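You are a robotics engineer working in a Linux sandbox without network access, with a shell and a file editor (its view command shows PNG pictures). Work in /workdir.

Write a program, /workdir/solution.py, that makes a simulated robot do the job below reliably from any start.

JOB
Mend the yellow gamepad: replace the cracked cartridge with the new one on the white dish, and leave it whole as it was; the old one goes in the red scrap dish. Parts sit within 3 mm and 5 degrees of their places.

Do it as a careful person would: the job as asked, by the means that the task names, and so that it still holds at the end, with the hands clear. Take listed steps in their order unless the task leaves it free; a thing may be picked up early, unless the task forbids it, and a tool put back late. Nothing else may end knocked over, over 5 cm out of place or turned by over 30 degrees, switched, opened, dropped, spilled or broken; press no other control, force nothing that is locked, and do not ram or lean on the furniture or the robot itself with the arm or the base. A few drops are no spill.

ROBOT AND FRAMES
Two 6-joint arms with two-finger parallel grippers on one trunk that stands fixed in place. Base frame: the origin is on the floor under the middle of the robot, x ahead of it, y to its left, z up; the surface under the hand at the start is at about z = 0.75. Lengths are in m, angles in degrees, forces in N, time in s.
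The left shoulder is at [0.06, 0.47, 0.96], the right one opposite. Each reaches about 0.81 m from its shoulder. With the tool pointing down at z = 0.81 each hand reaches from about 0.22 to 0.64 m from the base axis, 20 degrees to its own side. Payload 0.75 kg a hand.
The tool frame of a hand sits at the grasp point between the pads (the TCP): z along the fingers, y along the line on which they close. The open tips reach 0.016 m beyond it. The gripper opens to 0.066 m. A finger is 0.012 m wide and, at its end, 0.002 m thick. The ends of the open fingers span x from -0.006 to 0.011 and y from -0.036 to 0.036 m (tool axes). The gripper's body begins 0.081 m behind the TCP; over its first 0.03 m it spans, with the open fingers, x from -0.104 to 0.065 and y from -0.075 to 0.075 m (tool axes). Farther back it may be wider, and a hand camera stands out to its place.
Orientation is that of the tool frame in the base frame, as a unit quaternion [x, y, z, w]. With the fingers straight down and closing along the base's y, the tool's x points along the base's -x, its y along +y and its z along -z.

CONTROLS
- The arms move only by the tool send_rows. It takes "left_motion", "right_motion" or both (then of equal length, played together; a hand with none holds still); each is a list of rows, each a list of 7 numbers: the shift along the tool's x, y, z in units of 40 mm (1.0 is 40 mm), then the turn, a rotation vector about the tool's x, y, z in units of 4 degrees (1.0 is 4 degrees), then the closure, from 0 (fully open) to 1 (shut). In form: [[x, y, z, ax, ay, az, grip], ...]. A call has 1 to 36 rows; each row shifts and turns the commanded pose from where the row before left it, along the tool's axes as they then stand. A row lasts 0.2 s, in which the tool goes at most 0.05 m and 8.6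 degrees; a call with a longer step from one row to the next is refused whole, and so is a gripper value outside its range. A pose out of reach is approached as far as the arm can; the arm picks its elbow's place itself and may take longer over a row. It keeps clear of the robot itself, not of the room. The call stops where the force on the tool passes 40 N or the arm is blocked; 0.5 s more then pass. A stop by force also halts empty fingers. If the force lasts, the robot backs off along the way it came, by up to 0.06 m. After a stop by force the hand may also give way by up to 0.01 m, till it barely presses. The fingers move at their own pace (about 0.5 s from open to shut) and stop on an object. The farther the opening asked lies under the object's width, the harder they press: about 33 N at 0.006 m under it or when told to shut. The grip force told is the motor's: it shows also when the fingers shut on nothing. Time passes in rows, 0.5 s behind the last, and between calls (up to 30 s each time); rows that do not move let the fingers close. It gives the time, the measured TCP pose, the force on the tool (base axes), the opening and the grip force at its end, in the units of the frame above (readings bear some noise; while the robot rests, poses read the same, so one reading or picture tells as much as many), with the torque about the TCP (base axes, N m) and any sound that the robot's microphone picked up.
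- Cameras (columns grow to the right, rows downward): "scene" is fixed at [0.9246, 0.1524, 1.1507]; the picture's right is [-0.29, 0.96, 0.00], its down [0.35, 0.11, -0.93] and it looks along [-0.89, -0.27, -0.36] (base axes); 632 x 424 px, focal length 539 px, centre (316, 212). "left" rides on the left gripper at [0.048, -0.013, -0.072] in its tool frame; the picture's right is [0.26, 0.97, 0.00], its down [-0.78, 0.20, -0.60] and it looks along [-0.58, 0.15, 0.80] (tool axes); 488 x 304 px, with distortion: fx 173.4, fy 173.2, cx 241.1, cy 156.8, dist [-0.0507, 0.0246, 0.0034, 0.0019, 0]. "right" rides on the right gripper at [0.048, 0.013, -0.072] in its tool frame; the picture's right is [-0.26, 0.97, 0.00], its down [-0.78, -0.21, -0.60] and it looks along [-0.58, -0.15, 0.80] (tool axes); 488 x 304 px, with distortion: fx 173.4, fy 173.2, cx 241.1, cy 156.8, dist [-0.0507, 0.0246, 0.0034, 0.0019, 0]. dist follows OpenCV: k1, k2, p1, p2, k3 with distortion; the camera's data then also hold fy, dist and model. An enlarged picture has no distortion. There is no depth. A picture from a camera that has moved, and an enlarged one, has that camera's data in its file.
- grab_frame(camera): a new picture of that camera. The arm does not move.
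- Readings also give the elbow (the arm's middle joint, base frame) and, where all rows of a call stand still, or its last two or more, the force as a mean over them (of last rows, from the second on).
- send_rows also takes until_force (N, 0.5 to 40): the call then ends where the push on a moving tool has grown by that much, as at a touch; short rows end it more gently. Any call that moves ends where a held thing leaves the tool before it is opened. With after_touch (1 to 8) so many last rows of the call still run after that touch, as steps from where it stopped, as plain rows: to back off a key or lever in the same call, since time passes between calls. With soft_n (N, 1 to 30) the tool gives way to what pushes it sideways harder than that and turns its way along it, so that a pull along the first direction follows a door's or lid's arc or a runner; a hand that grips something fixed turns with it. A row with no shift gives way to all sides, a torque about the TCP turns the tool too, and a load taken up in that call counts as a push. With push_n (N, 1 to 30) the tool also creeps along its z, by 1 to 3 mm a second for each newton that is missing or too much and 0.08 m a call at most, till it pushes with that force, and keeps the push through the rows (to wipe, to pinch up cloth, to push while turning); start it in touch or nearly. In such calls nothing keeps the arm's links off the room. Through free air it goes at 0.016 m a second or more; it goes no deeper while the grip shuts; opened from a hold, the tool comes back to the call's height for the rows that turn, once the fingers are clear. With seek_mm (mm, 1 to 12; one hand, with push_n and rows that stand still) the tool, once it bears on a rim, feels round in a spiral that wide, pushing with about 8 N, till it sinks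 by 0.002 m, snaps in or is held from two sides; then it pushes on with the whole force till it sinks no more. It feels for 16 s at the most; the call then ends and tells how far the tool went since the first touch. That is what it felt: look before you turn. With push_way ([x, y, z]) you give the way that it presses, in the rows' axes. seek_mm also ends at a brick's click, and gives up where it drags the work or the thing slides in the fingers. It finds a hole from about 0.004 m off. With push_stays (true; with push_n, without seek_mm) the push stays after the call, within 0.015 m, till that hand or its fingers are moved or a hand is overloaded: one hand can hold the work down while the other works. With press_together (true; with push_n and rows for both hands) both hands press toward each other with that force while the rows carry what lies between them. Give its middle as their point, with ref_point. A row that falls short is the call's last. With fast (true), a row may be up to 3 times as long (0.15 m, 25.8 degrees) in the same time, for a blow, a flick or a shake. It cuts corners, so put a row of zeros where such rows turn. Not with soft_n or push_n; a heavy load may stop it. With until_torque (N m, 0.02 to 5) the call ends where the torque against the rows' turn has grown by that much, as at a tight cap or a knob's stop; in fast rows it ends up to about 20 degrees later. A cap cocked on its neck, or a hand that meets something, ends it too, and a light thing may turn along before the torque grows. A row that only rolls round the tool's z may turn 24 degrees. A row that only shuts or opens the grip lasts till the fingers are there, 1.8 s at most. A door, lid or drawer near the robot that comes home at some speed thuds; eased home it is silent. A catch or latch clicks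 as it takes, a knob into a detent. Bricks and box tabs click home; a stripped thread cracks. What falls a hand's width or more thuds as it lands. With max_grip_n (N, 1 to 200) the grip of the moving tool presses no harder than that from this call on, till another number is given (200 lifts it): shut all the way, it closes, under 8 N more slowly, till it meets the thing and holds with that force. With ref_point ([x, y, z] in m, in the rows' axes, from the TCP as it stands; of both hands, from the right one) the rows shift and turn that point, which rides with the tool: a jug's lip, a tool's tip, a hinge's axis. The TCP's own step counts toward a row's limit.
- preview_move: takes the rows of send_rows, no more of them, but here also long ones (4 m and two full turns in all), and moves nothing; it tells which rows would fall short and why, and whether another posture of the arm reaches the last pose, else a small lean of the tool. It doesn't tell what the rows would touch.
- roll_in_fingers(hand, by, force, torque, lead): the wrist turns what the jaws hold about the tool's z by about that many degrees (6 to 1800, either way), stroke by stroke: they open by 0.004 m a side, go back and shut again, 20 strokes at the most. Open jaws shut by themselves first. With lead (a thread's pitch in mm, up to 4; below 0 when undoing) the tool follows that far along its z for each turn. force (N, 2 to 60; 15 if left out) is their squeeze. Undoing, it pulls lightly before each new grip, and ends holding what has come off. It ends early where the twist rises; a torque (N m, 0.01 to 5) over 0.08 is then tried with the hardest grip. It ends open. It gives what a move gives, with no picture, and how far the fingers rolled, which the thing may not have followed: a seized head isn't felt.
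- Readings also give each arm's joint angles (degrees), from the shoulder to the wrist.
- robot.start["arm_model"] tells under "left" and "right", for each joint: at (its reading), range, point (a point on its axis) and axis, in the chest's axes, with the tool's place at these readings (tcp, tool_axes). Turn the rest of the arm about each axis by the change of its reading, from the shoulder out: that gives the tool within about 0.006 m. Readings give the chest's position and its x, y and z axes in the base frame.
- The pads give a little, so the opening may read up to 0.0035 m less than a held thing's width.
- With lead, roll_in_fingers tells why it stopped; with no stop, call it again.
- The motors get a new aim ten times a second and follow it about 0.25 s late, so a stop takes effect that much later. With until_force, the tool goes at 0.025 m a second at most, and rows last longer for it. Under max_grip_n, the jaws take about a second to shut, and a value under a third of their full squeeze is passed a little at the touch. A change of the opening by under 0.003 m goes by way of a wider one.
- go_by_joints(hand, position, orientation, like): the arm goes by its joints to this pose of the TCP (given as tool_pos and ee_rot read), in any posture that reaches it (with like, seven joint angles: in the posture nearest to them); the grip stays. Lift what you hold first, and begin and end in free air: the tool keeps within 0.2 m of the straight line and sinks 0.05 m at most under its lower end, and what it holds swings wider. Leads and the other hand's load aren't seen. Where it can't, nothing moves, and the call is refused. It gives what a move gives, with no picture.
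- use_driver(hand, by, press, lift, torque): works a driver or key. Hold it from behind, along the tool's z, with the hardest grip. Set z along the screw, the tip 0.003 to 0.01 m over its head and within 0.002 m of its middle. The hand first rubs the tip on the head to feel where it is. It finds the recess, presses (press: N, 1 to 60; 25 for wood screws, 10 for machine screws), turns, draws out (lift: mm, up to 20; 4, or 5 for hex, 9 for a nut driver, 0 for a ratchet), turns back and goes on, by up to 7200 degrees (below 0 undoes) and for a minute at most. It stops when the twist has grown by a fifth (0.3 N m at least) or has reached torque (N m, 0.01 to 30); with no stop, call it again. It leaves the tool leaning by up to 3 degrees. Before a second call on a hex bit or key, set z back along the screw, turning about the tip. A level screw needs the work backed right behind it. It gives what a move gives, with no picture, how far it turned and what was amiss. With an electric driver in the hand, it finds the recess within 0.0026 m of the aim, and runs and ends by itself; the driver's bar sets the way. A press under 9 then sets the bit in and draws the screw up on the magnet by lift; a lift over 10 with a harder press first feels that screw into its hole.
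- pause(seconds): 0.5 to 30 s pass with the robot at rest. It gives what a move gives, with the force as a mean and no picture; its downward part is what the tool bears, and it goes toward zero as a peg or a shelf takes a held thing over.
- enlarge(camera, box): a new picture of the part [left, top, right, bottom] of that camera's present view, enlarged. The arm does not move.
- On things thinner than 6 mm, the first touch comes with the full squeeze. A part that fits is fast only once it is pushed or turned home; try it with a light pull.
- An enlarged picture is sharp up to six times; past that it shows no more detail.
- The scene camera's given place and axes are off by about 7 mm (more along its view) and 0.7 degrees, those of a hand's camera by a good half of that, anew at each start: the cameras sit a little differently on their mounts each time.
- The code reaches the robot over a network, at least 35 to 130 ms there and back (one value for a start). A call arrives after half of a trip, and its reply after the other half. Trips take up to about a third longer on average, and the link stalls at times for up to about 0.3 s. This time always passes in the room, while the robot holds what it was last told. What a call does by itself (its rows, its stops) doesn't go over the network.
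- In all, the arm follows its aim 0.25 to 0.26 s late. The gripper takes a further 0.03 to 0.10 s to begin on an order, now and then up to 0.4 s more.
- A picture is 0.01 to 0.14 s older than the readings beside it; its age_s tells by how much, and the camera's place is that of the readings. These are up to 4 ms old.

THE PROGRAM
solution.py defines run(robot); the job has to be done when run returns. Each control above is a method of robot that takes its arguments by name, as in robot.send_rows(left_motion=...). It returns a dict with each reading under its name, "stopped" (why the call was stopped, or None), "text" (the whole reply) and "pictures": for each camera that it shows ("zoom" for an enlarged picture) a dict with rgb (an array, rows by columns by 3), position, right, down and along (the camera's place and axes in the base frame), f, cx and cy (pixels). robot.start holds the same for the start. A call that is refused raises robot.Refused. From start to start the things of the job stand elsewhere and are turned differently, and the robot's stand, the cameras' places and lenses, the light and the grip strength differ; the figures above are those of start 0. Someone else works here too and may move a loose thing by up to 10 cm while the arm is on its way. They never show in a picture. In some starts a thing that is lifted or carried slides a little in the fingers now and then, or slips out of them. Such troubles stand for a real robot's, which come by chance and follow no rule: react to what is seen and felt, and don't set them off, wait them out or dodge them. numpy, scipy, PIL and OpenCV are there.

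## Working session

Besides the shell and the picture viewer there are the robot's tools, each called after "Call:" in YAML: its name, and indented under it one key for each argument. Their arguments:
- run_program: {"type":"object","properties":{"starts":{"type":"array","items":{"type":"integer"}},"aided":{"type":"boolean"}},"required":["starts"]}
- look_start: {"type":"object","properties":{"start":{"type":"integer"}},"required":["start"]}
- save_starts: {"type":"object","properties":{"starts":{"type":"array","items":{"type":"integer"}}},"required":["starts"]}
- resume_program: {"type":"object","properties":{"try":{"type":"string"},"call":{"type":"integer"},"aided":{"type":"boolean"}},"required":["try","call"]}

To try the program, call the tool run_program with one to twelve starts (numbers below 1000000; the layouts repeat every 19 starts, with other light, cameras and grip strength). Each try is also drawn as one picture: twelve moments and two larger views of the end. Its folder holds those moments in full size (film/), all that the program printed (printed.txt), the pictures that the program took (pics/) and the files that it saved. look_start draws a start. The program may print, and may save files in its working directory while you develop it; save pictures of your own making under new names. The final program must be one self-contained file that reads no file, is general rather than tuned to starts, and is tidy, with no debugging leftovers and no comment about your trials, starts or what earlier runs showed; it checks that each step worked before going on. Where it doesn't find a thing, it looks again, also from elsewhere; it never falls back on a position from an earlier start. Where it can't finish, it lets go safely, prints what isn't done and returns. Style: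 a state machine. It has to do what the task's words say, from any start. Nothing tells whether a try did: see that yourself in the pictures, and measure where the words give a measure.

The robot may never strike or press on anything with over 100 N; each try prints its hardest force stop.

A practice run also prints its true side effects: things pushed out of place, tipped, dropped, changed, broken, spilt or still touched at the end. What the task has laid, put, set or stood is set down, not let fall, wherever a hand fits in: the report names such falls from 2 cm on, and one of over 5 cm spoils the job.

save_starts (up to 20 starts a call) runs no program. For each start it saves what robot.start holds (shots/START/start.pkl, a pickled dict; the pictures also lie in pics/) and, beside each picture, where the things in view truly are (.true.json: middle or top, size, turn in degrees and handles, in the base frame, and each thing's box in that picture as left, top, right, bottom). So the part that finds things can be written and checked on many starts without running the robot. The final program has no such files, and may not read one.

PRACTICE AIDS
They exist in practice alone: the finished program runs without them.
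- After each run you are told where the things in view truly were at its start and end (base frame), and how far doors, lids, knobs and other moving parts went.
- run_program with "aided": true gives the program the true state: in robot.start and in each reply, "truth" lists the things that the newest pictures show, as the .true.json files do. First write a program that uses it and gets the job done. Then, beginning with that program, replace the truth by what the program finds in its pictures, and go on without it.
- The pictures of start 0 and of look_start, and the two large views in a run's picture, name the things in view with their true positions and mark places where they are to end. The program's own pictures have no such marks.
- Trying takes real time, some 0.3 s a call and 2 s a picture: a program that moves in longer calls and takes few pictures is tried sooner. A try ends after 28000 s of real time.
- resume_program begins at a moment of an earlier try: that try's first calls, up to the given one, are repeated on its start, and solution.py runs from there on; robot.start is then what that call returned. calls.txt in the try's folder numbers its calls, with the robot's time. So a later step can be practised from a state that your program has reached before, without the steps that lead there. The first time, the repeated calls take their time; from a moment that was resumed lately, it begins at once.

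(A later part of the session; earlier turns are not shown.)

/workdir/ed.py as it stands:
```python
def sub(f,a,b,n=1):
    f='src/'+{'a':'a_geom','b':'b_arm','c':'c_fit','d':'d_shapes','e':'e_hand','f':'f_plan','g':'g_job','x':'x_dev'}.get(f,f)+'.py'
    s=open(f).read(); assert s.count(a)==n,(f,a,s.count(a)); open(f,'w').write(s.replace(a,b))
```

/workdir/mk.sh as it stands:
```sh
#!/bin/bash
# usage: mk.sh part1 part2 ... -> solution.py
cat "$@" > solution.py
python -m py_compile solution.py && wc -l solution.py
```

Call:
run_program:
  starts: [15,0,1]

```text
start 15: the program ran to its end; ended at 151 s after 99 calls; force stops 0; side effects: none; picture: runs/051_start15/film.png
truly, at the start (base frame, m): yellow gamepad middle [0.277, 0.034, 0.765], turned -113.0 degrees; cartridge middle [0.445, 0.041, 0.764], turned 55.0 degrees; stick cover middle [0.282, 0.032, 0.781], turned -113.0 degrees; thumb grip middle [0.291, 0.053, 0.796], turned -113.0 degrees; thumb grip middle [0.274, 0.012, 0.796], turned -113.0 degrees; red scrap dish top [0.415, 0.122, 0.754], turned -90.0 degrees; service card middle [0.469, -0.075, 0.79], turned -90.0 degrees; white dish middle [0.398, -0.038, 0.754], turned -90.0 degrees; iron's power key middle [0.528, -0.184, 0.772], slid to -0.0 (shut 0.0, open 0.002); cordless soldering iron middle [0.528, -0.183, 0.762], turned -90.0 degrees; kitchen scale tare button middle [0.524, 0.015, 0.769], slid to -0.0 (shut 0.0, open 0.002); red scrap dish middle [0.415, 0.122, 0.758], turned -90.0 degrees; soldering tray middle [0.565, -0.19, 0.757], turned -90.0 degrees; green circuit board middle [0.592, -0.24, 0.756], turned -90.0 degrees; kitchen scale middle [0.61, 0.07, 0.759], turned -90.0 degrees; solder reel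 middle [0.679, -0.128, 0.762], turned -130.0 degrees
truly, at the end (base frame, m): yellow gamepad middle [0.277, 0.034, 0.765], turned -113.0 degrees; cartridge middle [0.445, 0.041, 0.764], turned 55.0 degrees; stick cover middle [0.282, 0.032, 0.781], turned -113.0 degrees; thumb grip middle [0.291, 0.053, 0.796], turned -113.0 degrees; thumb grip middle [0.274, 0.012, 0.796], turned -113.0 degrees; red scrap dish top [0.415, 0.122, 0.754], turned -90.0 degrees; iron's power key middle [0.528, -0.184, 0.772], slid to -0.0 (shut 0.0, open 0.002); red scrap dish middle [0.415, 0.122, 0.758], turned -90.0 degrees; cordless soldering iron middle [0.528, -0.183, 0.762], turned -90.0 degrees; soldering tray middle [0.565, -0.19, 0.757], turned -90.0 degrees; green circuit board middle [0.592, -0.24, 0.756], turned -90.0 degrees; service card middle [0.469, -0.075, 0.79], turned -90.0 degrees; white dish middle [0.398, -0.038, 0.754], turned -90.0 degrees; kitchen scale tare button middle [0.524, 0.015, 0.769], slid to -0.0 (shut 0.0, open 0.002); kitchen scale middle [0.61, 0.07, 0.759], turned -90.0 degrees; blue circuit board middle [0.685, -0.21, 0.753], turned -90.0 degrees
truly, parts that move: iron's power key slides from 0 (shut) to 2 (open) mm: -0 at the start, -0 to -0 on the way, -0 at the end; kitchen scale tare button slides from 0 (shut) to 2 (open) mm: -0 at the start, -0 to -0 on the way, -0 at the end; thumb stick turns from 0 (shut) to 20 (open) degrees: -0 at the start, -0 to -0 on the way, -0 at the end; ribbon cable turns from 0 (shut) to 50 (open) degrees: 0.1 at the start, 0.1 to 0.1 on the way, 0.1 at the end; ribbon loop turns from 0 (shut) to 50 (open) degrees: -0 at the start, -0 to -0 on the way, -0 at the end
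blind to scrap dish
Trouble in SURVEY: the scrap dish is nowhere to be seen
Trouble in SURVEY: the scrap dish is nowhere to be seen
Not done: thumb grip to the table; thumb grip to the table; cover to the table; cracked cartridge to the dish; new cartridge to the pad.
t 151.3 cpu 30 fits 66

start 0: the program ran to its end; ended at 197 s after 133 calls; force stops 0; side effects: none; picture: runs/051_start0/film.png
truly, at the start (base frame, m): yellow gamepad middle [0.339, -0.07, 0.765], turned -104.0 degrees; cartridge middle [0.444, -0.012, 0.764], turned 92.0 degrees; stick cover middle [0.344, -0.072, 0.781], turned -104.0 degrees; thumb grip middle [0.349, -0.05, 0.796], turned -104.0 degrees; thumb grip middle [0.339, -0.093, 0.796], turned -104.0 degrees; red scrap dish top [0.394, 0.109, 0.754], turned -167.0 degrees; red scrap dish middle [0.394, 0.109, 0.758], turned -167.0 degrees; service card middle [0.519, -0.125, 0.79], turned -90.0 degrees; white dish middle [0.448, -0.088, 0.754], turned -90.0 degrees; iron's power key middle [0.578, -0.234, 0.772], slid to -0.0 (shut 0.0, open 0.002); cordless soldering iron middle [0.578, -0.233, 0.762], turned -90.0 degrees; soldering tray middle [0.615, -0.24, 0.757], turned -90.0 degrees; green circuit board middle [0.642, -0.29, 0.756], turned -90.0 degrees
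truly, at the end (base frame, m): yellow gamepad middle [0.339, -0.07, 0.765], turned -104.0 degrees; cartridge middle [0.444, -0.012, 0.764], turned 92.0 degrees; stick cover middle [0.344, -0.072, 0.781], turned -104.0 degrees; thumb grip middle [0.349, -0.05, 0.796], turned -104.0 degrees; thumb grip middle [0.339, -0.093, 0.796], turned -104.0 degrees; red scrap dish top [0.394, 0.109, 0.754], turned -167.0 degrees; red scrap dish middle [0.394, 0.109, 0.758], turned -167.0 degrees; iron's power key middle [0.578, -0.234, 0.772], slid to -0.0 (shut 0.0, open 0.002); service card middle [0.519, -0.125, 0.79], turned -90.0 degrees; cordless soldering iron middle [0.578, -0.233, 0.762], turned -90.0 degrees; white dish middle [0.448, -0.088, 0.754], turned -90.0 degrees; soldering tray middle [0.615, -0.24, 0.757], turned -90.0 degrees; green circuit board middle [0.642, -0.29, 0.756], turned -90.0 degrees
truly, parts that move: iron's power key slides from 0 (shut) to 2 (open) mm: -0 at the start, -0 to -0 on the way, -0 at the end; kitchen scale tare button slides from 0 (shut) to 2 (open) mm: -0 at the start, -0 to -0 on the way, -0 at the end; thumb stick turns from 0 (shut) to 20 (open) degrees: -0 at the start, -0 to -0 on the way, -0 at the end
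blind to new cartridge
Trouble in SURVEY: the new cartridge is nowhere to be seen
Trouble in SURVEY: the new cartridge is nowhere to be seen
Not done: thumb grip to the table; thumb grip to the table; cover to the table; cracked cartridge to the dish; new cartridge to the pad.
t 196.9 cpu 68 fits 480

start 1: the program ran to its end; ended at 152 s after 95 calls; force stops 0; side effects: none; picture: runs/051_start1/film.png
truly, at the start (base frame, m): yellow gamepad middle [0.397, 0.104, 0.765], turned -75.0 degrees; cartridge middle [0.368, -0.033, 0.764], turned -79.0 degrees; stick cover middle [0.402, 0.106, 0.781], turned -75.0 degrees; thumb grip middle [0.396, 0.127, 0.796], turned -75.0 degrees; thumb grip middle [0.408, 0.085, 0.796], turned -75.0 degrees; red scrap dish top [0.515, 0.122, 0.754], turned -90.0 degrees; white dish middle [0.498, -0.038, 0.754], turned -90.0 degrees; red scrap dish middle [0.515, 0.122, 0.758], turned -90.0 degrees; service card middle [0.569, -0.075, 0.79], turned -90.0 degrees
truly, at the end (base frame, m): yellow gamepad middle [0.397, 0.104, 0.765], turned -75.0 degrees; cartridge middle [0.368, -0.033, 0.764], turned -79.0 degrees; stick cover middle [0.402, 0.106, 0.781], turned -75.0 degrees; thumb grip middle [0.396, 0.127, 0.796], turned -75.0 degrees; thumb grip middle [0.408, 0.085, 0.796], turned -75.0 degrees; red scrap dish top [0.515, 0.122, 0.754], turned -90.0 degrees; red scrap dish middle [0.515, 0.122, 0.758], turned -90.0 degrees; iron's power key middle [0.628, -0.184, 0.772], slid to -0.0 (shut 0.0, open 0.002); service card middle [0.569, -0.075, 0.79], turned -90.0 degrees; cordless soldering iron middle [0.628, -0.183, 0.762], turned -90.0 degrees; white dish middle [0.498, -0.038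, 0.754], turned -90.0 degrees; soldering tray middle [0.665, -0.19, 0.757], turned -90.0 degrees; green circuit board middle [0.692, -0.24, 0.756], turned -90.0 degrees
truly, parts that move: iron's power key slides from 0 (shut) to 2 (open) mm: -0 at the start, -0 to -0 on the way, -0 at the end; kitchen scale tare button slides from 0 (shut) to 2 (open) mm: -0 at the start, -0 to -0 on the way, -0 at the end
blind to gamepad
Trouble in SURVEY: the gamepad is nowhere to be seen
Trouble in SURVEY: the gamepad is nowhere to be seen
Not done: thumb grip to the table; thumb grip to the table; cover to the table; cracked cartridge to the dish; new cartridge to the pad.
t 151.6 cpu 24 fits 37
```

```bash
cd /workdir && ./mk.sh src/[a-g]_*.py && cp solution.py old/solution_051.py
```

```text
1752 solution.py
```

```bash
cd /workdir && python - <<'E'
from ed import sub
sub('g','''print("Not done: %s." % ("; ".join(left) or "the last check"))''','''print("Not done: the gamepad is not mended and whole. Next were: %s." % ("; ".join(left) or "the last check"))''')
E
./mk.sh src/[a-g]_*.py && cp solution.py old/solution_052.py && awk 'length>120' solution.py | wc -l; grep -nE "open\(|pickle|truth|import |print\(" solution.py; md5sum solution.py
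```

```text
1752 solution.py
0
7:from enum import Enum, auto
9:import cv2
10:import numpy as np
11:from scipy import ndimage
12:from scipy.interpolate import CubicSpline
913:    def footprint(self, thing, margin=0.0):
948:            unknown &= self.footprint(thing, 15 * MM) == 0
967:            tops = np.maximum(tops, self.footprint(thing) * np.float32(thing.pose[2, 3] + thing.height))
974:            free &= self.footprint(thing) == 0
1112:                print("Trouble in %s: %s" % (state.name, trouble))
1189:            if self.chart.at(self.chart.footprint(self.dish), seen[:3, 3]):
1234:                odds *= chart.footprint(known, 4 * MM if lost else 10 * MM) == 0
1238:        on_pad = chart.footprint(self.pad)
1746:                print("While giving up: %s" % trouble)
1748:        print("Not done: the gamepad is not mended and whole. Next were: %s." % ("; ".join(left) or "the last check"))
24243c008b4b6c18eb8a26d8832498e8  solution.py
```

Call:
run_program:
  starts: [217,218,219,220,221,222,223,224,225,226,227,228]

```text
start 217: the program ran to its end; ended at 433 s after 346 calls; force stops 0; side effects: none; picture: runs/052_start217/film.png
truly, at the start (base frame, m): yellow gamepad middle [0.339, 0.157, 0.765], turned -80.0 degrees; cartridge middle [0.457, 0.146, 0.764], turned -161.0 degrees; stick cover middle [0.345, 0.158, 0.781], turned -80.0 degrees; thumb grip middle [0.341, 0.18, 0.796], turned -80.0 degrees; thumb grip middle [0.348, 0.137, 0.796], turned -80.0 degrees; red scrap dish top [0.308, 0.009, 0.754], turned -79.0 degrees; red scrap dish middle [0.308, 0.009, 0.758], turned -79.0 degrees; white dish middle [0.448, 0.012, 0.754], turned -90.0 degrees; service card middle [0.519, -0.025, 0.79], turned -90.0 degrees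; kitchen scale tare button middle [0.574, 0.065, 0.769], slid to -0.0 (shut 0.0, open 0.002); cordless soldering iron middle [0.578, -0.133, 0.762], turned -90.0 degrees; kitchen scale middle [0.66, 0.12, 0.759], turned -90.0 degrees
truly, at the end (base frame, m): yellow gamepad middle [0.337, 0.161, 0.765], turned -82.0 degrees; stick cover middle [0.342, 0.162, 0.781], turned -82.0 degrees; thumb grip middle [0.339, 0.183, 0.796], turned -80.0 degrees; thumb grip middle [0.346, 0.14, 0.796], turned -79.0 degrees; cracked cartridge middle [0.311, 0.007, 0.768], turned -94.0 degrees; red scrap dish top [0.308, 0.009, 0.754], turned -79.0 degrees; iron's power key middle [0.578, -0.134, 0.772], slid to -0.0 (shut 0.0, open 0.002); cordless soldering iron middle [0.578, -0.133, 0.762], turned -90.0 degrees; green circuit board middle [0.642, -0.19, 0.756], turned -90.0 degrees; soldering tray middle [0.615, -0.14, 0.757], turned -90.0 degrees; kitchen scale tare button middle [0.574, 0.065, 0.769], slid to -0.0 (shut 0.0, open 0.002); service card middle [0.519, -0.025, 0.79], turned -90.0 degrees; white dish middle [0.448, 0.012, 0.754], turned -90.0 degrees; red scrap dish middle [0.308, 0.009, 0.758], turned -79.0 degrees; opened gamepad middle [0.616, -0.566, 0.766], turned -90.0 degrees; worn battery pack middle [0.568, -0.594, 0.753], turned -34.0 degrees
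truly, parts that move: kitchen scale tare button slides from 0 (shut) to 2 (open) mm: -0 at the start, -0 to -0 on the way, -0 at the end; iron's power key slides from 0 (shut) to 2 (open) mm: -0 at the start, -0 to -0 on the way, -0 at the end; curing drawer slides from 0 (shut) to 92 (open) mm: 0 at the start, 0 to 0 on the way, 0 at the end

start 218: the program ran to its end; ended at 470 s after 366 calls; force stops 0; side effects: none; picture: runs/052_start218/film.png
truly, at the start (base frame, m): yellow gamepad middle [0.391, -0.092, 0.765], turned -98.0 degrees; cartridge middle [0.371, 0.035, 0.764], turned -92.0 degrees; stick cover middle [0.397, -0.093, 0.781], turned -98.0 degrees; thumb grip middle [0.4, -0.071, 0.796], turned -98.0 degrees; thumb grip middle [0.394, -0.115, 0.796], turned -98.0 degrees; red scrap dish top [0.517, -0.004, 0.754], turned -149.0 degrees; red scrap dish middle [0.517, -0.004, 0.758], turned -149.0 degrees; white dish middle [0.498, -0.138, 0.754], turned -90.0 degrees; service card middle [0.569, -0.175, 0.79], turned -90.0 degrees; kitchen scale tare button middle [0.624, -0.085, 0.769], slid to -0.0 (shut 0.0, open 0.002); iron's power key middle [0.628, -0.284, 0.772], slid to -0.0 (shut 0.0, open 0.002); cordless soldering iron middle [0.628, -0.283, 0.762], turned -90.0 degrees
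truly, at the end (base frame, m): yellow gamepad middle [0.389, -0.094, 0.765], turned -98.0 degrees; cartridge middle [0.392, -0.116, 0.783], turned -98.0 degrees; stick cover middle [0.395, -0.095, 0.781], turned -97.0 degrees; thumb grip middle [0.398, -0.073, 0.796], turned -98.0 degrees; thumb grip middle [0.392, -0.116, 0.796], turned -97.0 degrees; cracked cartridge middle [0.518, -0.003, 0.768], turned -149.0 degrees; red scrap dish top [0.517, -0.004, 0.754], turned -149.0 degrees; service card middle [0.569, -0.175, 0.79], turned -90.0 degrees; white dish middle [0.498, -0.138, 0.754], turned -90.0 degrees; iron's power key middle [0.628, -0.284, 0.772], slid to -0.0 (shut 0.0, open 0.002); cordless soldering iron middle [0.628, -0.283, 0.762], turned -90.0 degrees; soldering tray middle [0.665, -0.29, 0.757], turned -90.0 degrees; kitchen scale tare button middle [0.624, -0.085, 0.769], slid to -0.0 (shut 0.0, open 0.002)
truly, parts that move: kitchen scale tare button slides from 0 (shut) to 2 (open) mm: -0 at the start, -0 to -0 on the way, -0 at the end; iron's power key slides from 0 (shut) to 2 (open) mm: -0 at the start, -0 to -0 on the way, -0 at the end

start 219: the program ran to its end; ended at 430 s after 343 calls; force stops 0; side effects: none; picture: runs/052_start219/film.png
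truly, at the start (base frame, m): yellow gamepad middle [0.335, -0.177, 0.765], turned -98.0 degrees; cartridge middle [0.436, -0.084, 0.764], turned -102.0 degrees; stick cover middle [0.34, -0.178, 0.781], turned -98.0 degrees; thumb grip middle [0.344, -0.156, 0.796], turned -98.0 degrees; thumb grip middle [0.337, -0.2, 0.796], turned -98.0 degrees; red scrap dish top [0.369, -0.007, 0.754], turned -15.0 degrees; red scrap dish middle [0.369, -0.007, 0.758], turned -15.0 degrees; white dish middle [0.448, -0.188, 0.754], turned -90.0 degrees; service card middle [0.519, -0.225, 0.79], turned -90.0 degrees; kitchen scale tare button middle [0.574, -0.135, 0.769], slid to -0.0 (shut 0.0, open 0.002); iron's power key middle [0.578, -0.334, 0.772], slid to -0.0 (shut 0.0, open 0.002); cordless soldering iron middle [0.578, -0.333, 0.762], turned -90.0 degrees; kitchen scale middle [0.66, -0.08, 0.759], turned -90.0 degrees; soldering tray middle [0.615, -0.34, 0.757], turned -90.0 degrees; green circuit board middle [0.642, -0.39, 0.756], turned -90.0 degrees
truly, at the end (base frame, m): yellow gamepad middle [0.326, -0.179, 0.765], turned -100.0 degrees; cartridge middle [0.328, -0.202, 0.783], turned -100.0 degrees; stick cover middle [0.332, -0.18, 0.781], turned -100.0 degrees; thumb grip middle [0.336, -0.158, 0.796], turned -99.0 degrees; thumb grip middle [0.328, -0.202, 0.796], turned -98.0 degrees; cracked cartridge middle [0.371, -0.004, 0.768], turned -89.0 degrees; red scrap dish top [0.369, -0.007, 0.754], turned -15.0 degrees; service card middle [0.519, -0.225, 0.79], turned -90.0 degrees; white dish middle [0.448, -0.188, 0.754], turned -90.0 degrees; iron's power key middle [0.578, -0.334, 0.772], slid to -0.0 (shut 0.0, open 0.002); cordless soldering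 iron middle [0.578, -0.333, 0.762], turned -90.0 degrees; soldering tray middle [0.615, -0.34, 0.757], turned -90.0 degrees; kitchen scale tare button middle [0.574, -0.135, 0.769], slid to -0.0 (shut 0.0, open 0.002); green circuit board middle [0.642, -0.39, 0.756], turned -90.0 degrees; red scrap dish middle [0.369, -0.007, 0.758], turned -15.0 degrees
truly, parts that move: kitchen scale tare button slides from 0 (shut) to 2 (open) mm: -0 at the start, -0 to -0 on the way, -0 at the end; iron's power key slides from 0 (shut) to 2 (open) mm: -0 at the start, -0 to -0 on the way, -0 at the end

start 220: the program ran to its end; ended at 473 s after 390 calls; force stops 0; side effects: none; picture: runs/052_start220/film.png
truly, at the start (base frame, m): yellow gamepad middle [0.379, 0.038, 0.765], turned -82.0 degrees; cartridge middle [0.537, -0.012, 0.764], turned -177.0 degrees; stick cover middle [0.385, 0.039, 0.781], turned -82.0 degrees; thumb grip middle [0.382, 0.061, 0.796], turned -82.0 degrees; thumb grip middle [0.388, 0.017, 0.796], turned -82.0 degrees; red scrap dish top [0.515, 0.072, 0.754], turned -90.0 degrees; white dish middle [0.498, -0.088, 0.754], turned -90.0 degrees; red scrap dish middle [0.515, 0.072, 0.758], turned -90.0 degrees; service card middle [0.569, -0.125, 0.79], turned -90.0 degrees; kitchen scale tare button middle [0.624, -0.035, 0.769], slid to -0.0 (shut 0.0, open 0.002); cordless soldering iron middle [0.628, -0.233, 0.762], turned -90.0 degrees; iron's power key middle [0.628, -0.234, 0.772], slid to -0.0 (shut 0.0, open 0.002); soldering tray middle [0.665, -0.24, 0.757], turned -90.0 degrees
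truly, at the end (base frame, m): yellow gamepad middle [0.378, 0.033, 0.765], turned -80.0 degrees; cartridge middle [0.387, 0.013, 0.783], turned -170.0 degrees; stick cover middle [0.383, 0.034, 0.781], turned -80.0 degrees; thumb grip middle [0.379, 0.056, 0.796], turned -82.0 degrees; thumb grip middle [0.387, 0.012, 0.796], turned -79.0 degrees; cracked cartridge middle [0.517, 0.069, 0.768], turned -75.0 degrees; red scrap dish top [0.515, 0.072, 0.754], turned -90.0 degrees; iron's power key middle [0.628, -0.234, 0.772], slid to -0.0 (shut 0.0, open 0.002); service card middle [0.569, -0.125, 0.79], turned -90.0 degrees; white dish middle [0.498, -0.088, 0.754], turned -90.0 degrees; cordless soldering iron middle [0.628, -0.233, 0.762], turned -90.0 degrees; red scrap dish middle [0.515, 0.072, 0.758], turned -90.0 degrees; soldering tray middle [0.665, -0.24, 0.757], turned -90.0 degrees
truly, parts that move: kitchen scale tare button slides from 0 (shut) to 2 (open) mm: -0 at the start, -0 to -0 on the way, -0 at the end; iron's power key slides from 0 (shut) to 2 (open) mm: -0 at the start, -0 to -0 on the way, -0 at the end; curing drawer slides from 0 (shut) to 92 (open) mm: 0 at the start, 0 to 0 on the way, 0 at the end

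start 221: the program ran to its end; ended at 485 s after 404 calls; force stops 0; side effects: none; picture: runs/052_start221/film.png
truly, at the start (base frame, m): yellow gamepad middle [0.43, 0.004, 0.765], turned -83.0 degrees; cartridge middle [0.494, -0.186, 0.764], turned -8.0 degrees; stick cover middle [0.435, 0.004, 0.781], turned -83.0 degrees; thumb grip middle [0.433, 0.026, 0.796], turned -83.0 degrees; thumb grip middle [0.438, -0.017, 0.796], turned -83.0 degrees; red scrap dish top [0.565, 0.072, 0.754], turned -90.0 degrees; white dish middle [0.548, -0.088, 0.754], turned -90.0 degrees; service card middle [0.619, -0.125, 0.79], turned -90.0 degrees; red scrap dish middle [0.565, 0.072, 0.758], turned -90.0 degrees; kitchen scale tare button middle [0.674, -0.035, 0.769], slid to -0.0 (shut 0.0, open 0.002); cordless soldering iron middle [0.678, -0.233, 0.762], turned -90.0 degrees
truly, at the end (base frame, m): yellow gamepad middle [0.422, 0.005, 0.765], turned -84.0 degrees; stick cover middle [0.428, 0.005, 0.781], turned -84.0 degrees; thumb grip middle [0.425, 0.027, 0.796], turned -85.0 degrees; thumb grip middle [0.43, -0.017, 0.796], turned -83.0 degrees; cracked cartridge middle [0.567, 0.068, 0.768], turned -61.0 degrees; red scrap dish top [0.565, 0.072, 0.754], turned -90.0 degrees; white dish middle [0.548, -0.088, 0.754], turned -90.0 degrees; service card middle [0.619, -0.125, 0.79], turned -90.0 degrees; iron's power key middle [0.678, -0.234, 0.772], slid to -0.0 (shut 0.0, open 0.002); red scrap dish middle [0.565, 0.072, 0.758], turned -90.0 degrees; cordless soldering iron middle [0.678, -0.233, 0.762], turned -90.0 degrees
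truly, parts that move: kitchen scale tare button slides from 0 (shut) to 2 (open) mm: -0 at the start, -0 to -0 on the way, -0 at the end; iron's power key slides from 0 (shut) to 2 (open) mm: -0 at the start, -0 to -0 on the way, -0 at the end

start 222: the program ran to its end; ended at 424 s after 360 calls; force stops 0; side effects: none; picture: runs/052_start222/film.png
truly, at the start (base frame, m): yellow gamepad middle [0.326, -0.07, 0.765], turned -87.0 degrees; cartridge middle [0.41, -0.101, 0.764], turned -95.0 degrees; stick cover middle [0.332, -0.07, 0.781], turned -87.0 degrees; thumb grip middle [0.331, -0.048, 0.796], turned -87.0 degrees; thumb grip middle [0.333, -0.092, 0.796], turned -87.0 degrees; red scrap dish top [0.465, -0.028, 0.754], turned -90.0 degrees; service card middle [0.519, -0.225, 0.79], turned -90.0 degrees; white dish middle [0.448, -0.188, 0.754], turned -90.0 degrees; red scrap dish middle [0.465, -0.028, 0.758], turned -90.0 degrees; cordless soldering iron middle [0.578, -0.333, 0.762], turned -90.0 degrees; soldering tray middle [0.615, -0.34, 0.757], turned -90.0 degrees; green circuit board middle [0.642, -0.39, 0.756], turned -90.0 degrees; kitchen scale middle [0.66, -0.08, 0.759], turned -90.0 degrees; solder reel middle [0.729, -0.278, 0.762], turned -130.0 degrees; blue circuit board middle [0.735, -0.36, 0.753], turned -90.0 degrees
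truly, at the end (base frame, m): yellow gamepad middle [0.316, -0.074, 0.765], turned -86.0 degrees; cartridge middle [0.323, -0.096, 0.783], turned -86.0 degrees; stick cover middle [0.322, -0.073, 0.781], turned -86.0 degrees; thumb grip middle [0.321, -0.052, 0.796], turned -62.0 degrees; thumb grip middle [0.323, -0.095, 0.796], turned -86.0 degrees; cracked cartridge middle [0.466, -0.026, 0.768], turned -105.0 degrees; red scrap dish top [0.465, -0.028, 0.754], turned -90.0 degrees; service card middle [0.519, -0.225, 0.79], turned -90.0 degrees; white dish middle [0.448, -0.188, 0.754], turned -90.0 degrees; soldering tray middle [0.615, -0.34, 0.757], turned -90.0 degrees; kitchen scale tare button middle [0.574, -0.135, 0.769], slid to -0.0 (shut 0.0, open 0.002); green circuit board middle [0.642, -0.39, 0.756], turned -90.0 degrees; red scrap dish middle [0.465, -0.028, 0.758], turned -90.0 degrees
truly, parts that move: kitchen scale tare button slides from 0 (shut) to 2 (open) mm: -0 at the start, -0 to -0 on the way, -0 at the end; iron's power key slides from 0 (shut) to 2 (open) mm: -0 at the start, -0 to -0 on the way, -0 at the end

start 223: the program ran to its end; ended at 426 s after 346 calls; force stops 0; side effects: none; picture: runs/052_start223/film.png
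truly, at the start (base frame, m): yellow gamepad middle [0.393, -0.034, 0.765], turned -89.0 degrees; cartridge middle [0.43, -0.213, 0.764], turned 143.0 degrees; stick cover middle [0.399, -0.034, 0.781], turned -89.0 degrees; thumb grip middle [0.398, -0.012, 0.796], turned -89.0 degrees; thumb grip middle [0.4, -0.056, 0.796], turned -89.0 degrees; red scrap dish top [0.515, 0.022, 0.754], turned -90.0 degrees; white dish middle [0.498, -0.138, 0.754], turned -90.0 degrees; red scrap dish middle [0.515, 0.022, 0.758], turned -90.0 degrees; service card middle [0.569, -0.175, 0.79], turned -90.0 degrees; cordless soldering iron middle [0.628, -0.283, 0.762], turned -90.0 degrees; kitchen scale tare button middle [0.624, -0.085, 0.769], slid to -0.0 (shut 0.0, open 0.002); soldering tray middle [0.665, -0.29, 0.757], turned -90.0 degrees; green circuit board middle [0.692, -0.34, 0.756], turned -90.0 degrees
truly, at the end (base frame, m): yellow gamepad middle [0.391, -0.039, 0.765], turned -86.0 degrees; cartridge middle [0.399, -0.061, 0.783], turned -176.0 degrees; stick cover middle [0.397, -0.039, 0.781], turned -86.0 degrees; thumb grip middle [0.395, -0.017, 0.796], turned -85.0 degrees; thumb grip middle [0.399, -0.061, 0.796], turned -87.0 degrees; cracked cartridge middle [0.517, 0.02, 0.768], turned -75.0 degrees; red scrap dish top [0.515, 0.022, 0.754], turned -90.0 degrees; service card middle [0.569, -0.175, 0.79], turned -90.0 degrees; white dish middle [0.498, -0.138, 0.754], turned -90.0 degrees; cordless soldering iron middle [0.628, -0.283, 0.762], turned -90.0 degrees; soldering tray middle [0.665, -0.29, 0.757], turned -90.0 degrees; green circuit board middle [0.692, -0.34, 0.756], turned -90.0 degrees; red scrap dish middle [0.515, 0.022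, 0.758], turned -90.0 degrees; kitchen scale tare button middle [0.624, -0.085, 0.769], slid to -0.0 (shut 0.0, open 0.002)
truly, parts that move: kitchen scale tare button slides from 0 (shut) to 2 (open) mm: -0 at the start, -0 to -0 on the way, -0 at the end; iron's power key slides from 0 (shut) to 2 (open) mm: -0 at the start, -0 to -0 on the way, -0 at the end

start 224: the program ran to its end; ended at 459 s after 355 calls; force stops 0; side effects: none; picture: runs/052_start224/film.png
truly, at the start (base frame, m): yellow gamepad middle [0.277, 0.034, 0.765], turned -113.0 degrees; cartridge middle [0.445, 0.041, 0.764], turned 55.0 degrees; stick cover middle [0.282, 0.032, 0.781], turned -113.0 degrees; thumb grip middle [0.291, 0.053, 0.796], turned -113.0 degrees; thumb grip middle [0.274, 0.012, 0.796], turned -113.0 degrees; red scrap dish top [0.415, 0.122, 0.754], turned -90.0 degrees; service card middle [0.469, -0.075, 0.79], turned -90.0 degrees; white dish middle [0.398, -0.038, 0.754], turned -90.0 degrees; iron's power key middle [0.528, -0.184, 0.772], slid to -0.0 (shut 0.0, open 0.002); cordless soldering iron middle [0.528, -0.183, 0.762], turned -90.0 degrees; kitchen scale tare button middle [0.524, 0.015, 0.769], slid to -0.0 (shut 0.0, open 0.002); red scrap dish middle [0.415, 0.122, 0.758], turned -90.0 degrees; soldering tray middle [0.565, -0.19, 0.757], turned -90.0 degrees; green circuit board middle [0.592, -0.24, 0.756], turned -90.0 degrees; kitchen scale middle [0.61, 0.07, 0.759], turned -90.0 degrees; solder reel middle [0.679, -0.128, 0.762], turned -130.0 degrees
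truly, at the end (base frame, m): yellow gamepad middle [0.275, 0.044, 0.765], turned -113.0 degrees; cartridge middle [0.289, 0.062, 0.783], turned -113.0 degrees; stick cover middle [0.28, 0.042, 0.781], turned -113.0 degrees; thumb grip middle [0.288, 0.062, 0.796], turned -112.0 degrees; thumb grip middle [0.271, 0.022, 0.796], turned -111.0 degrees; cracked cartridge middle [0.416, 0.119, 0.768], turned -120.0 degrees; red scrap dish top [0.415, 0.122, 0.754], turned -90.0 degrees; iron's power key middle [0.528, -0.184, 0.772], slid to -0.0 (shut 0.0, open 0.002); red scrap dish middle [0.415, 0.122, 0.758], turned -90.0 degrees; cordless soldering iron middle [0.528, -0.183, 0.762], turned -90.0 degrees; green circuit board middle [0.592, -0.24, 0.756], turned -90.0 degrees; soldering tray middle [0.565, -0.19, 0.757], turned -90.0 degrees; service card middle [0.469, -0.075, 0.79], turned -90.0 degrees; white dish middle [0.398, -0.038, 0.754], turned -90.0 degrees; thumb stick middle [0.526, -0.62, 0.782], turned to -0.0 degrees (shut 0.0, open 20.0); thumb stick middle [0.587, -0.589, 0.783], turned to -0.0 degrees (shut 0.0, open 20.0)
truly, parts that move: iron's power key slides from 0 (shut) to 2 (open) mm: -0 at the start, -0 to -0 on the way, -0 at the end; kitchen scale tare button slides from 0 (shut) to 2 (open) mm: -0 at the start, -0 to -0 on the way, -0 at the end; thumb stick turns from 0 (shut) to 20 (open) degrees: -0 at the start, -0 to -0 on the way, -0 at the end; thumb stick turns from 0 (shut) to 20 (open) degrees: -0 at the start, -0 to -0 on the way, -0 at the end; thumb stick turns from 0 (shut) to 20 (open) degrees: -0 at the start, -0 to -0 on the way, -0 at the end; ribbon cable turns from 0 (shut) to 50 (open) degrees: 0.1 at the start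, 0.1 to 0.1 on the way, 0.1 at the end; ribbon loop turns from 0 (shut) to 50 (open) degrees: -0 at the start, -0 to -0 on the way, -0 at the end

start 225: the program ran to its end; ended at 488 s after 373 calls; force stops 0; side effects: none; picture: runs/052_start225/film.png
truly, at the start (base frame, m): yellow gamepad middle [0.319, -0.144, 0.765], turned -95.0 degrees; cartridge middle [0.469, -0.059, 0.764], turned -163.0 degrees; stick cover middle [0.325, -0.145, 0.781], turned -95.0 degrees; thumb grip middle [0.327, -0.123, 0.796], turned -95.0 degrees; thumb grip middle [0.323, -0.167, 0.796], turned -95.0 degrees; red scrap dish top [0.356, 0.028, 0.754], turned -105.0 degrees; iron's power key middle [0.578, -0.284, 0.772], slid to -0.0 (shut 0.0, open 0.002); service card middle [0.519, -0.175, 0.79], turned -90.0 degrees; red scrap dish middle [0.356, 0.028, 0.758], turned -105.0 degrees; cordless soldering iron middle [0.578, -0.283, 0.762], turned -90.0 degrees; white dish middle [0.448, -0.138, 0.754], turned -90.0 degrees; soldering tray middle [0.615, -0.29, 0.757], turned -90.0 degrees; green circuit board middle [0.642, -0.34, 0.756], turned -90.0 degrees; kitchen scale tare button middle [0.574, -0.085, 0.769], slid to -0.0 (shut 0.0, open 0.002); blue circuit board middle [0.735, -0.31, 0.753], turned -90.0 degrees; solder reel middle [0.729, -0.228, 0.762], turned -130.0 degrees
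truly, at the end (base frame, m): yellow gamepad middle [0.312, -0.144, 0.765], turned -94.0 degrees; cartridge middle [0.315, -0.166, 0.783], turned -94.0 degrees; stick cover middle [0.317, -0.144, 0.781], turned -94.0 degrees; thumb grip middle [0.319, -0.123, 0.796], turned -96.0 degrees; thumb grip middle [0.315, -0.166, 0.796], turned -93.0 degrees; cracked cartridge middle [0.354, 0.031, 0.768], turned -90.0 degrees; red scrap dish top [0.356, 0.028, 0.754], turned -105.0 degrees; service card middle [0.519, -0.175, 0.79], turned -90.0 degrees; white dish middle [0.448, -0.138, 0.754], turned -90.0 degrees; iron's power key middle [0.578, -0.284, 0.772], slid to -0.0 (shut 0.0, open 0.002); cordless soldering iron middle [0.578, -0.283, 0.762], turned -90.0 degrees; soldering tray middle [0.615, -0.29, 0.757], turned -90.0 degrees; kitchen scale tare button middle [0.574, -0.085, 0.769], slid to -0.0 (shut 0.0, open 0.002); red scrap dish middle [0.356, 0.028, 0.758], turned -105.0 degrees
truly, parts that move: iron's power key slides from 0 (shut) to 2 (open) mm: -0 at the start, -0 to -0 on the way, -0 at the end; kitchen scale tare button slides from 0 (shut) to 2 (open) mm: -0 at the start, -0 to -0 on the way, -0 at the end; curing drawer slides from 0 (shut) to 92 (open) mm: 0 at the start, 0 to 0 on the way, 0 at the end

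start 226: the program ran to its end; ended at 421 s after 336 calls; force stops 0; side effects: none; picture: runs/052_start226/film.png
truly, at the start (base frame, m): yellow gamepad middle [0.335, -0.058, 0.765], turned -95.0 degrees; cartridge middle [0.331, -0.179, 0.764], turned 116.0 degrees; stick cover middle [0.34, -0.059, 0.781], turned -95.0 degrees; thumb grip middle [0.342, -0.037, 0.796], turned -95.0 degrees; thumb grip middle [0.338, -0.081, 0.796], turned -95.0 degrees; red scrap dish top [0.453, -0.053, 0.754], turned -153.0 degrees; iron's power key middle [0.578, -0.334, 0.772], slid to -0.0 (shut 0.0, open 0.002); cordless soldering iron middle [0.578, -0.333, 0.762], turned -90.0 degrees; service card middle [0.519, -0.225, 0.79], turned -90.0 degrees; soldering tray middle [0.615, -0.34, 0.757], turned -90.0 degrees; red scrap dish middle [0.453, -0.053, 0.758], turned -153.0 degrees; green circuit board middle [0.642, -0.39, 0.756], turned -90.0 degrees; white dish middle [0.448, -0.188, 0.754], turned -90.0 degrees; kitchen scale tare button middle [0.574, -0.135, 0.769], slid to -0.0 (shut 0.0, open 0.002); blue circuit board middle [0.735, -0.36, 0.753], turned -90.0 degrees; solder reel middle [0.729, -0.278, 0.762], turned -130.0 degrees
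truly, at the end (base frame, m): yellow gamepad middle [0.334, -0.056, 0.765], turned -95.0 degrees; stick cover middle [0.34, -0.057, 0.781], turned -94.0 degrees; thumb grip middle [0.342, -0.035, 0.796], turned -95.0 degrees; thumb grip middle [0.338, -0.079, 0.796], turned -94.0 degrees; cracked cartridge middle [0.455, -0.051, 0.768], turned -94.0 degrees; red scrap dish top [0.453, -0.053, 0.754], turned -153.0 degrees; service card middle [0.519, -0.225, 0.79], turned -90.0 degrees; white dish middle [0.448, -0.188, 0.754], turned -90.0 degrees; iron's power key middle [0.578, -0.334, 0.772], slid to -0.0 (shut 0.0, open 0.002); cordless soldering iron middle [0.578, -0.333, 0.762], turned -90.0 degrees; soldering tray middle [0.615, -0.34, 0.757], turned -90.0 degrees; kitchen scale tare button middle [0.574, -0.135, 0.769], slid to -0.0 (shut 0.0, open 0.002); red scrap dish middle [0.453, -0.053, 0.758], turned -153.0 degrees; green circuit board middle [0.642, -0.39, 0.756], turned -90.0 degrees
truly, parts that move: iron's power key slides from 0 (shut) to 2 (open) mm: -0 at the start, -0 to -0 on the way, -0 at the end; kitchen scale tare button slides from 0 (shut) to 2 (open) mm: -0 at the start, -0 to -0 on the way, -0 at the end

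start 227: the program ran to its end; ended at 457 s after 379 calls; force stops 0; side effects: none; picture: runs/052_start227/film.png
truly, at the start (base frame, m): yellow gamepad middle [0.381, 0.025, 0.765], turned -107.0 degrees; cartridge middle [0.456, -0.202, 0.764], turned 77.0 degrees; stick cover middle [0.386, 0.023, 0.781], turned -107.0 degrees; thumb grip middle [0.393, 0.044, 0.796], turned -107.0 degrees; thumb grip middle [0.38, 0.002, 0.796], turned -107.0 degrees; red scrap dish top [0.515, 0.072, 0.754], turned -90.0 degrees; red scrap dish middle [0.515, 0.072, 0.758], turned -90.0 degrees; white dish middle [0.498, -0.088, 0.754], turned -90.0 degrees; kitchen scale tare button middle [0.624, -0.035, 0.769], slid to -0.0 (shut 0.0, open 0.002); service card middle [0.569, -0.125, 0.79], turned -90.0 degrees; kitchen scale middle [0.71, 0.02, 0.759], turned -90.0 degrees
truly, at the end (base frame, m): yellow gamepad middle [0.376, 0.024, 0.765], turned -107.0 degrees; stick cover middle [0.382, 0.022, 0.781], turned -107.0 degrees; thumb grip middle [0.388, 0.043, 0.796], turned -108.0 degrees; thumb grip middle [0.375, 0.001, 0.796], turned -106.0 degrees; cracked cartridge middle [0.516, 0.069, 0.768], turned -75.0 degrees; red scrap dish top [0.515, 0.072, 0.754], turned -90.0 degrees; iron's power key middle [0.628, -0.234, 0.772], slid to -0.0 (shut 0.0, open 0.002); service card middle [0.569, -0.125, 0.79], turned -90.0 degrees; white dish middle [0.498, -0.088, 0.754], turned -90.0 degrees; cordless soldering iron middle [0.628, -0.233, 0.762], turned -90.0 degrees; red scrap dish middle [0.515, 0.072, 0.758], turned -90.0 degrees; soldering tray middle [0.665, -0.24, 0.757], turned -90.0 degrees
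truly, parts that move: kitchen scale tare button slides from 0 (shut) to 2 (open) mm: -0 at the start, -0 to -0 on the way, -0 at the end; iron's power key slides from 0 (shut) to 2 (open) mm: -0 at the start, -0 to -0 on the way, -0 at the end; curing drawer slides from 0 (shut) to 92 (open) mm: 0 at the start, 0 to 0 on the way, 0 at the end

start 228: the program ran to its end; ended at 463 s after 359 calls; force stops 0; side effects: none; picture: runs/052_start228/film.png
truly, at the start (base frame, m): yellow gamepad middle [0.339, -0.07, 0.765], turned -104.0 degrees; cartridge middle [0.444, -0.012, 0.764], turned 92.0 degrees; stick cover middle [0.344, -0.072, 0.781], turned -104.0 degrees; thumb grip middle [0.349, -0.05, 0.796], turned -104.0 degrees; thumb grip middle [0.339, -0.093, 0.796], turned -104.0 degrees; red scrap dish top [0.394, 0.109, 0.754], turned -167.0 degrees; red scrap dish middle [0.394, 0.109, 0.758], turned -167.0 degrees; white dish middle [0.448, -0.088, 0.754], turned -90.0 degrees; kitchen scale tare button middle [0.574, -0.035, 0.769], slid to -0.0 (shut 0.0, open 0.002); service card middle [0.519, -0.125, 0.79], turned -90.0 degrees; kitchen scale middle [0.66, 0.02, 0.759], turned -90.0 degrees; cordless soldering iron middle [0.578, -0.233, 0.762], turned -90.0 degrees
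truly, at the end (base frame, m): yellow gamepad middle [0.334, -0.072, 0.765], turned -102.0 degrees; cartridge middle [0.335, -0.094, 0.783], turned 79.0 degrees; stick cover middle [0.339, -0.073, 0.781], turned -101.0 degrees; thumb grip middle [0.344, -0.051, 0.796], turned -104.0 degrees; thumb grip middle [0.335, -0.095, 0.796], turned -102.0 degrees; cracked cartridge middle [0.397, 0.107, 0.768], turned -107.0 degrees; red scrap dish top [0.394, 0.109, 0.754], turned -167.0 degrees; red scrap dish middle [0.394, 0.109, 0.758], turned -167.0 degrees; service card middle [0.519, -0.125, 0.79], turned -90.0 degrees; cordless soldering iron middle [0.578, -0.233, 0.762], turned -90.0 degrees; white dish middle [0.448, -0.088, 0.754], turned -90.0 degrees; soldering tray middle [0.615, -0.24, 0.757], turned -90.0 degrees; kitchen scale tare button middle [0.574, -0.035, 0.769], slid to -0.0 (shut 0.0, open 0.002)
truly, parts that move: kitchen scale tare button slides from 0 (shut) to 2 (open) mm: -0 at the start, -0 to -0 on the way, -0 at the end; iron's power key slides from 0 (shut) to 2 (open) mm: -0 at the start, -0 to -0 on the way, -0 at the end; curing drawer slides from 0 (shut) to 92 (open) mm: 0 at the start, 0 to 0 on the way, 0 at the end
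```

```bash
cd /workdir && ls runs/052_start217/pics | wc -l; ls runs/052_start217/pics | head -5; ls runs/052_start217/film; head -c 600 runs/052_start217/calls.txt; cat runs/052_*/printed.txt | wc -c; ls runs/052_start217/pics/*.png | wc -l
```

```text
286
000_left.json
000_left.png
000_right.json
000_right.png
000_scene.json
00_0s.png
01_24s.png
02_42s.png
03_67s.png
04_91s.png
05_120s.png
06_146s.png
07_186s.png
08_236s.png
09_306s.png
10_359s.png
11_433s.png
1 0.8 s go_by_joints
2 6.0 s send_rows
3 6.7 s go_by_joints
4 11.3 s send_rows
5 12.3 s send_rows
6 12.3 s enlarge
7 13.3 s send_rows
8 13.3 s enlarge
9 14.3 s send_rows
10 15.4 s send_rows
11 15.5 s enlarge
12 16.5 s send_rows
13 16.5 s enlarge
14 17.7 s send_rows
15 18.0 s grab_frame
16 18.7 s enlarge
17 19.0 s enlarge
18 19.2 s enlarge
19 19.6 s enlarge
20 19.7 s grab_frame
21 20.4 s enlarge
22 23.5 s send_rows
23 24.5 s send_rows
24 24.5 s enlarge
25 25.5 s send_rows
26 25.5 s enlarge
27 26.3 s send_rows
28 30.0 s send_rows
29 31.0 s send_rows
30 31.0 s enlarge
31 32.0 s send_rows
32 32.0 0
143
```

View /workdir/runs/052_start221/film.png

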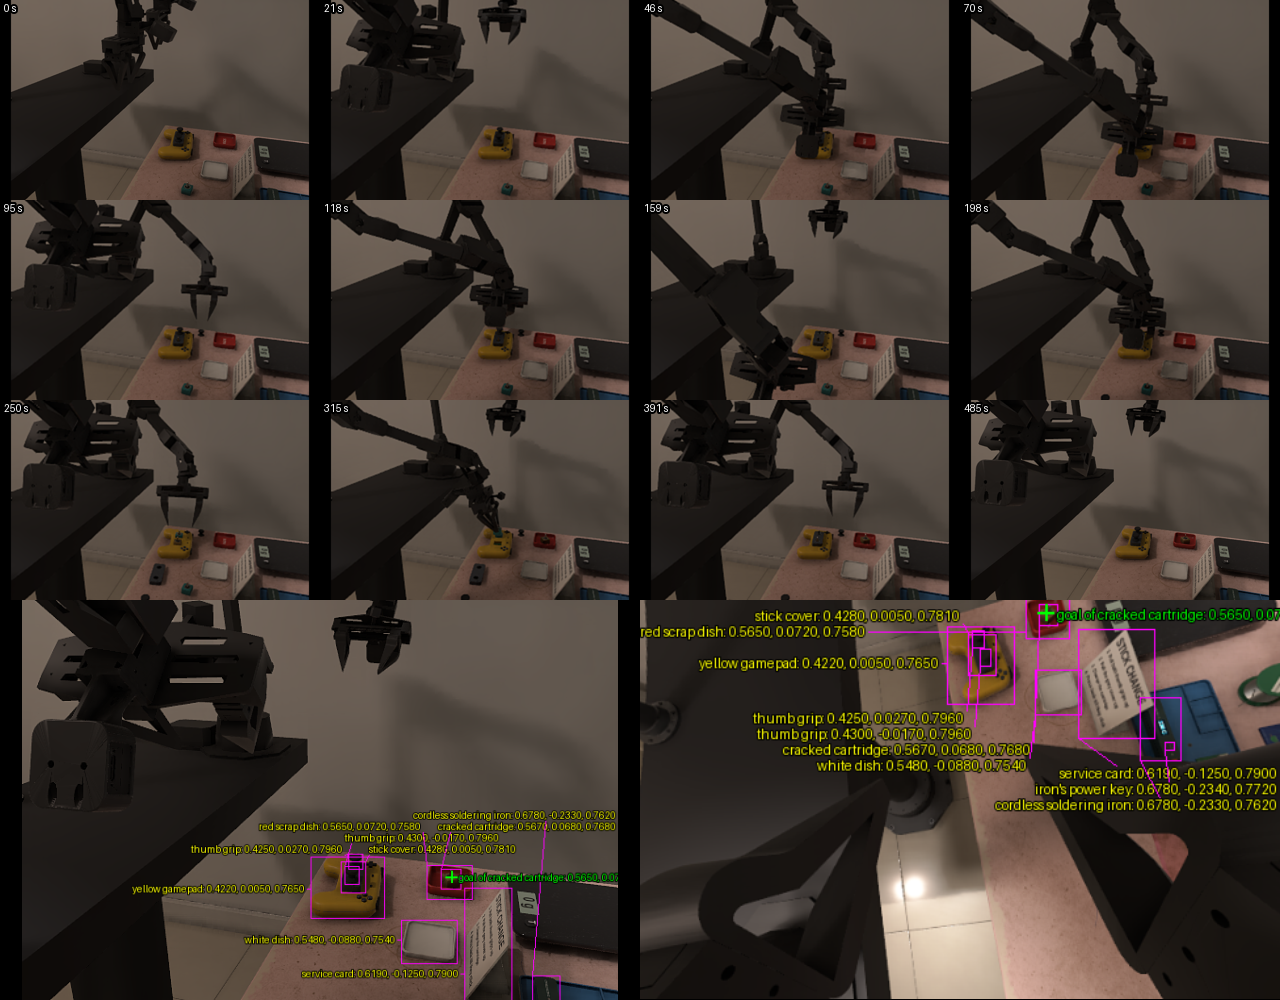

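```bash
cd /workdir && cat > sheet.py <<'E'
import sys,glob,cv2,numpy as np
tiles=[]
for r in sorted(glob.glob('runs/%s_*'%sys.argv[1])):
    P=sorted(glob.glob(r+'/pics/*zoom*.png')); best=None; 
    for i,p in enumerate(P):
        im=cv2.imread(p).astype(float)+3; s=im.sum(2); b,g,rr=[im[...,k]/s for k in range(3)]
        teal=((g-rr)>0.12); yel=((g-b)>0.2)&(abs(rr-g)<0.2)
        n,_,st,_=cv2.connectedComponentsWithStats(cv2.morphologyEx(np.uint8(teal),cv2.MORPH_CLOSE,np.ones((5,5))))
        if yel.mean()>0.2 and (st[1:,4]>700).sum()>=2 and teal.mean()>0.015 and i>len(P)*0.5:
            big=np.sort(st[1:,4])[-2:]
            if big[0]>0.45*big[1] and (best is None or i<best[0]+6): best=(i,p)
    for p in (best[1] if best else P[0],P[-4]):
        im=cv2.resize(cv2.imread(p),(366,228)); im=(255*(im/255.)**0.75).astype(np.uint8)
        cv2.putText(im,r[-3:]+' '+p.split('/')[-1][:3],(2,14),0,0.5,(0,255,0),1); tiles.append(im)
while len(tiles)%4: tiles.append(tiles[0]*0)
cv2.imwrite('tmp/a.png',np.vstack([np.hstack(tiles[i:i+4]) for i in range(0,len(tiles),4)]))
E
python sheet.py 052
```

```text
(no output)
```

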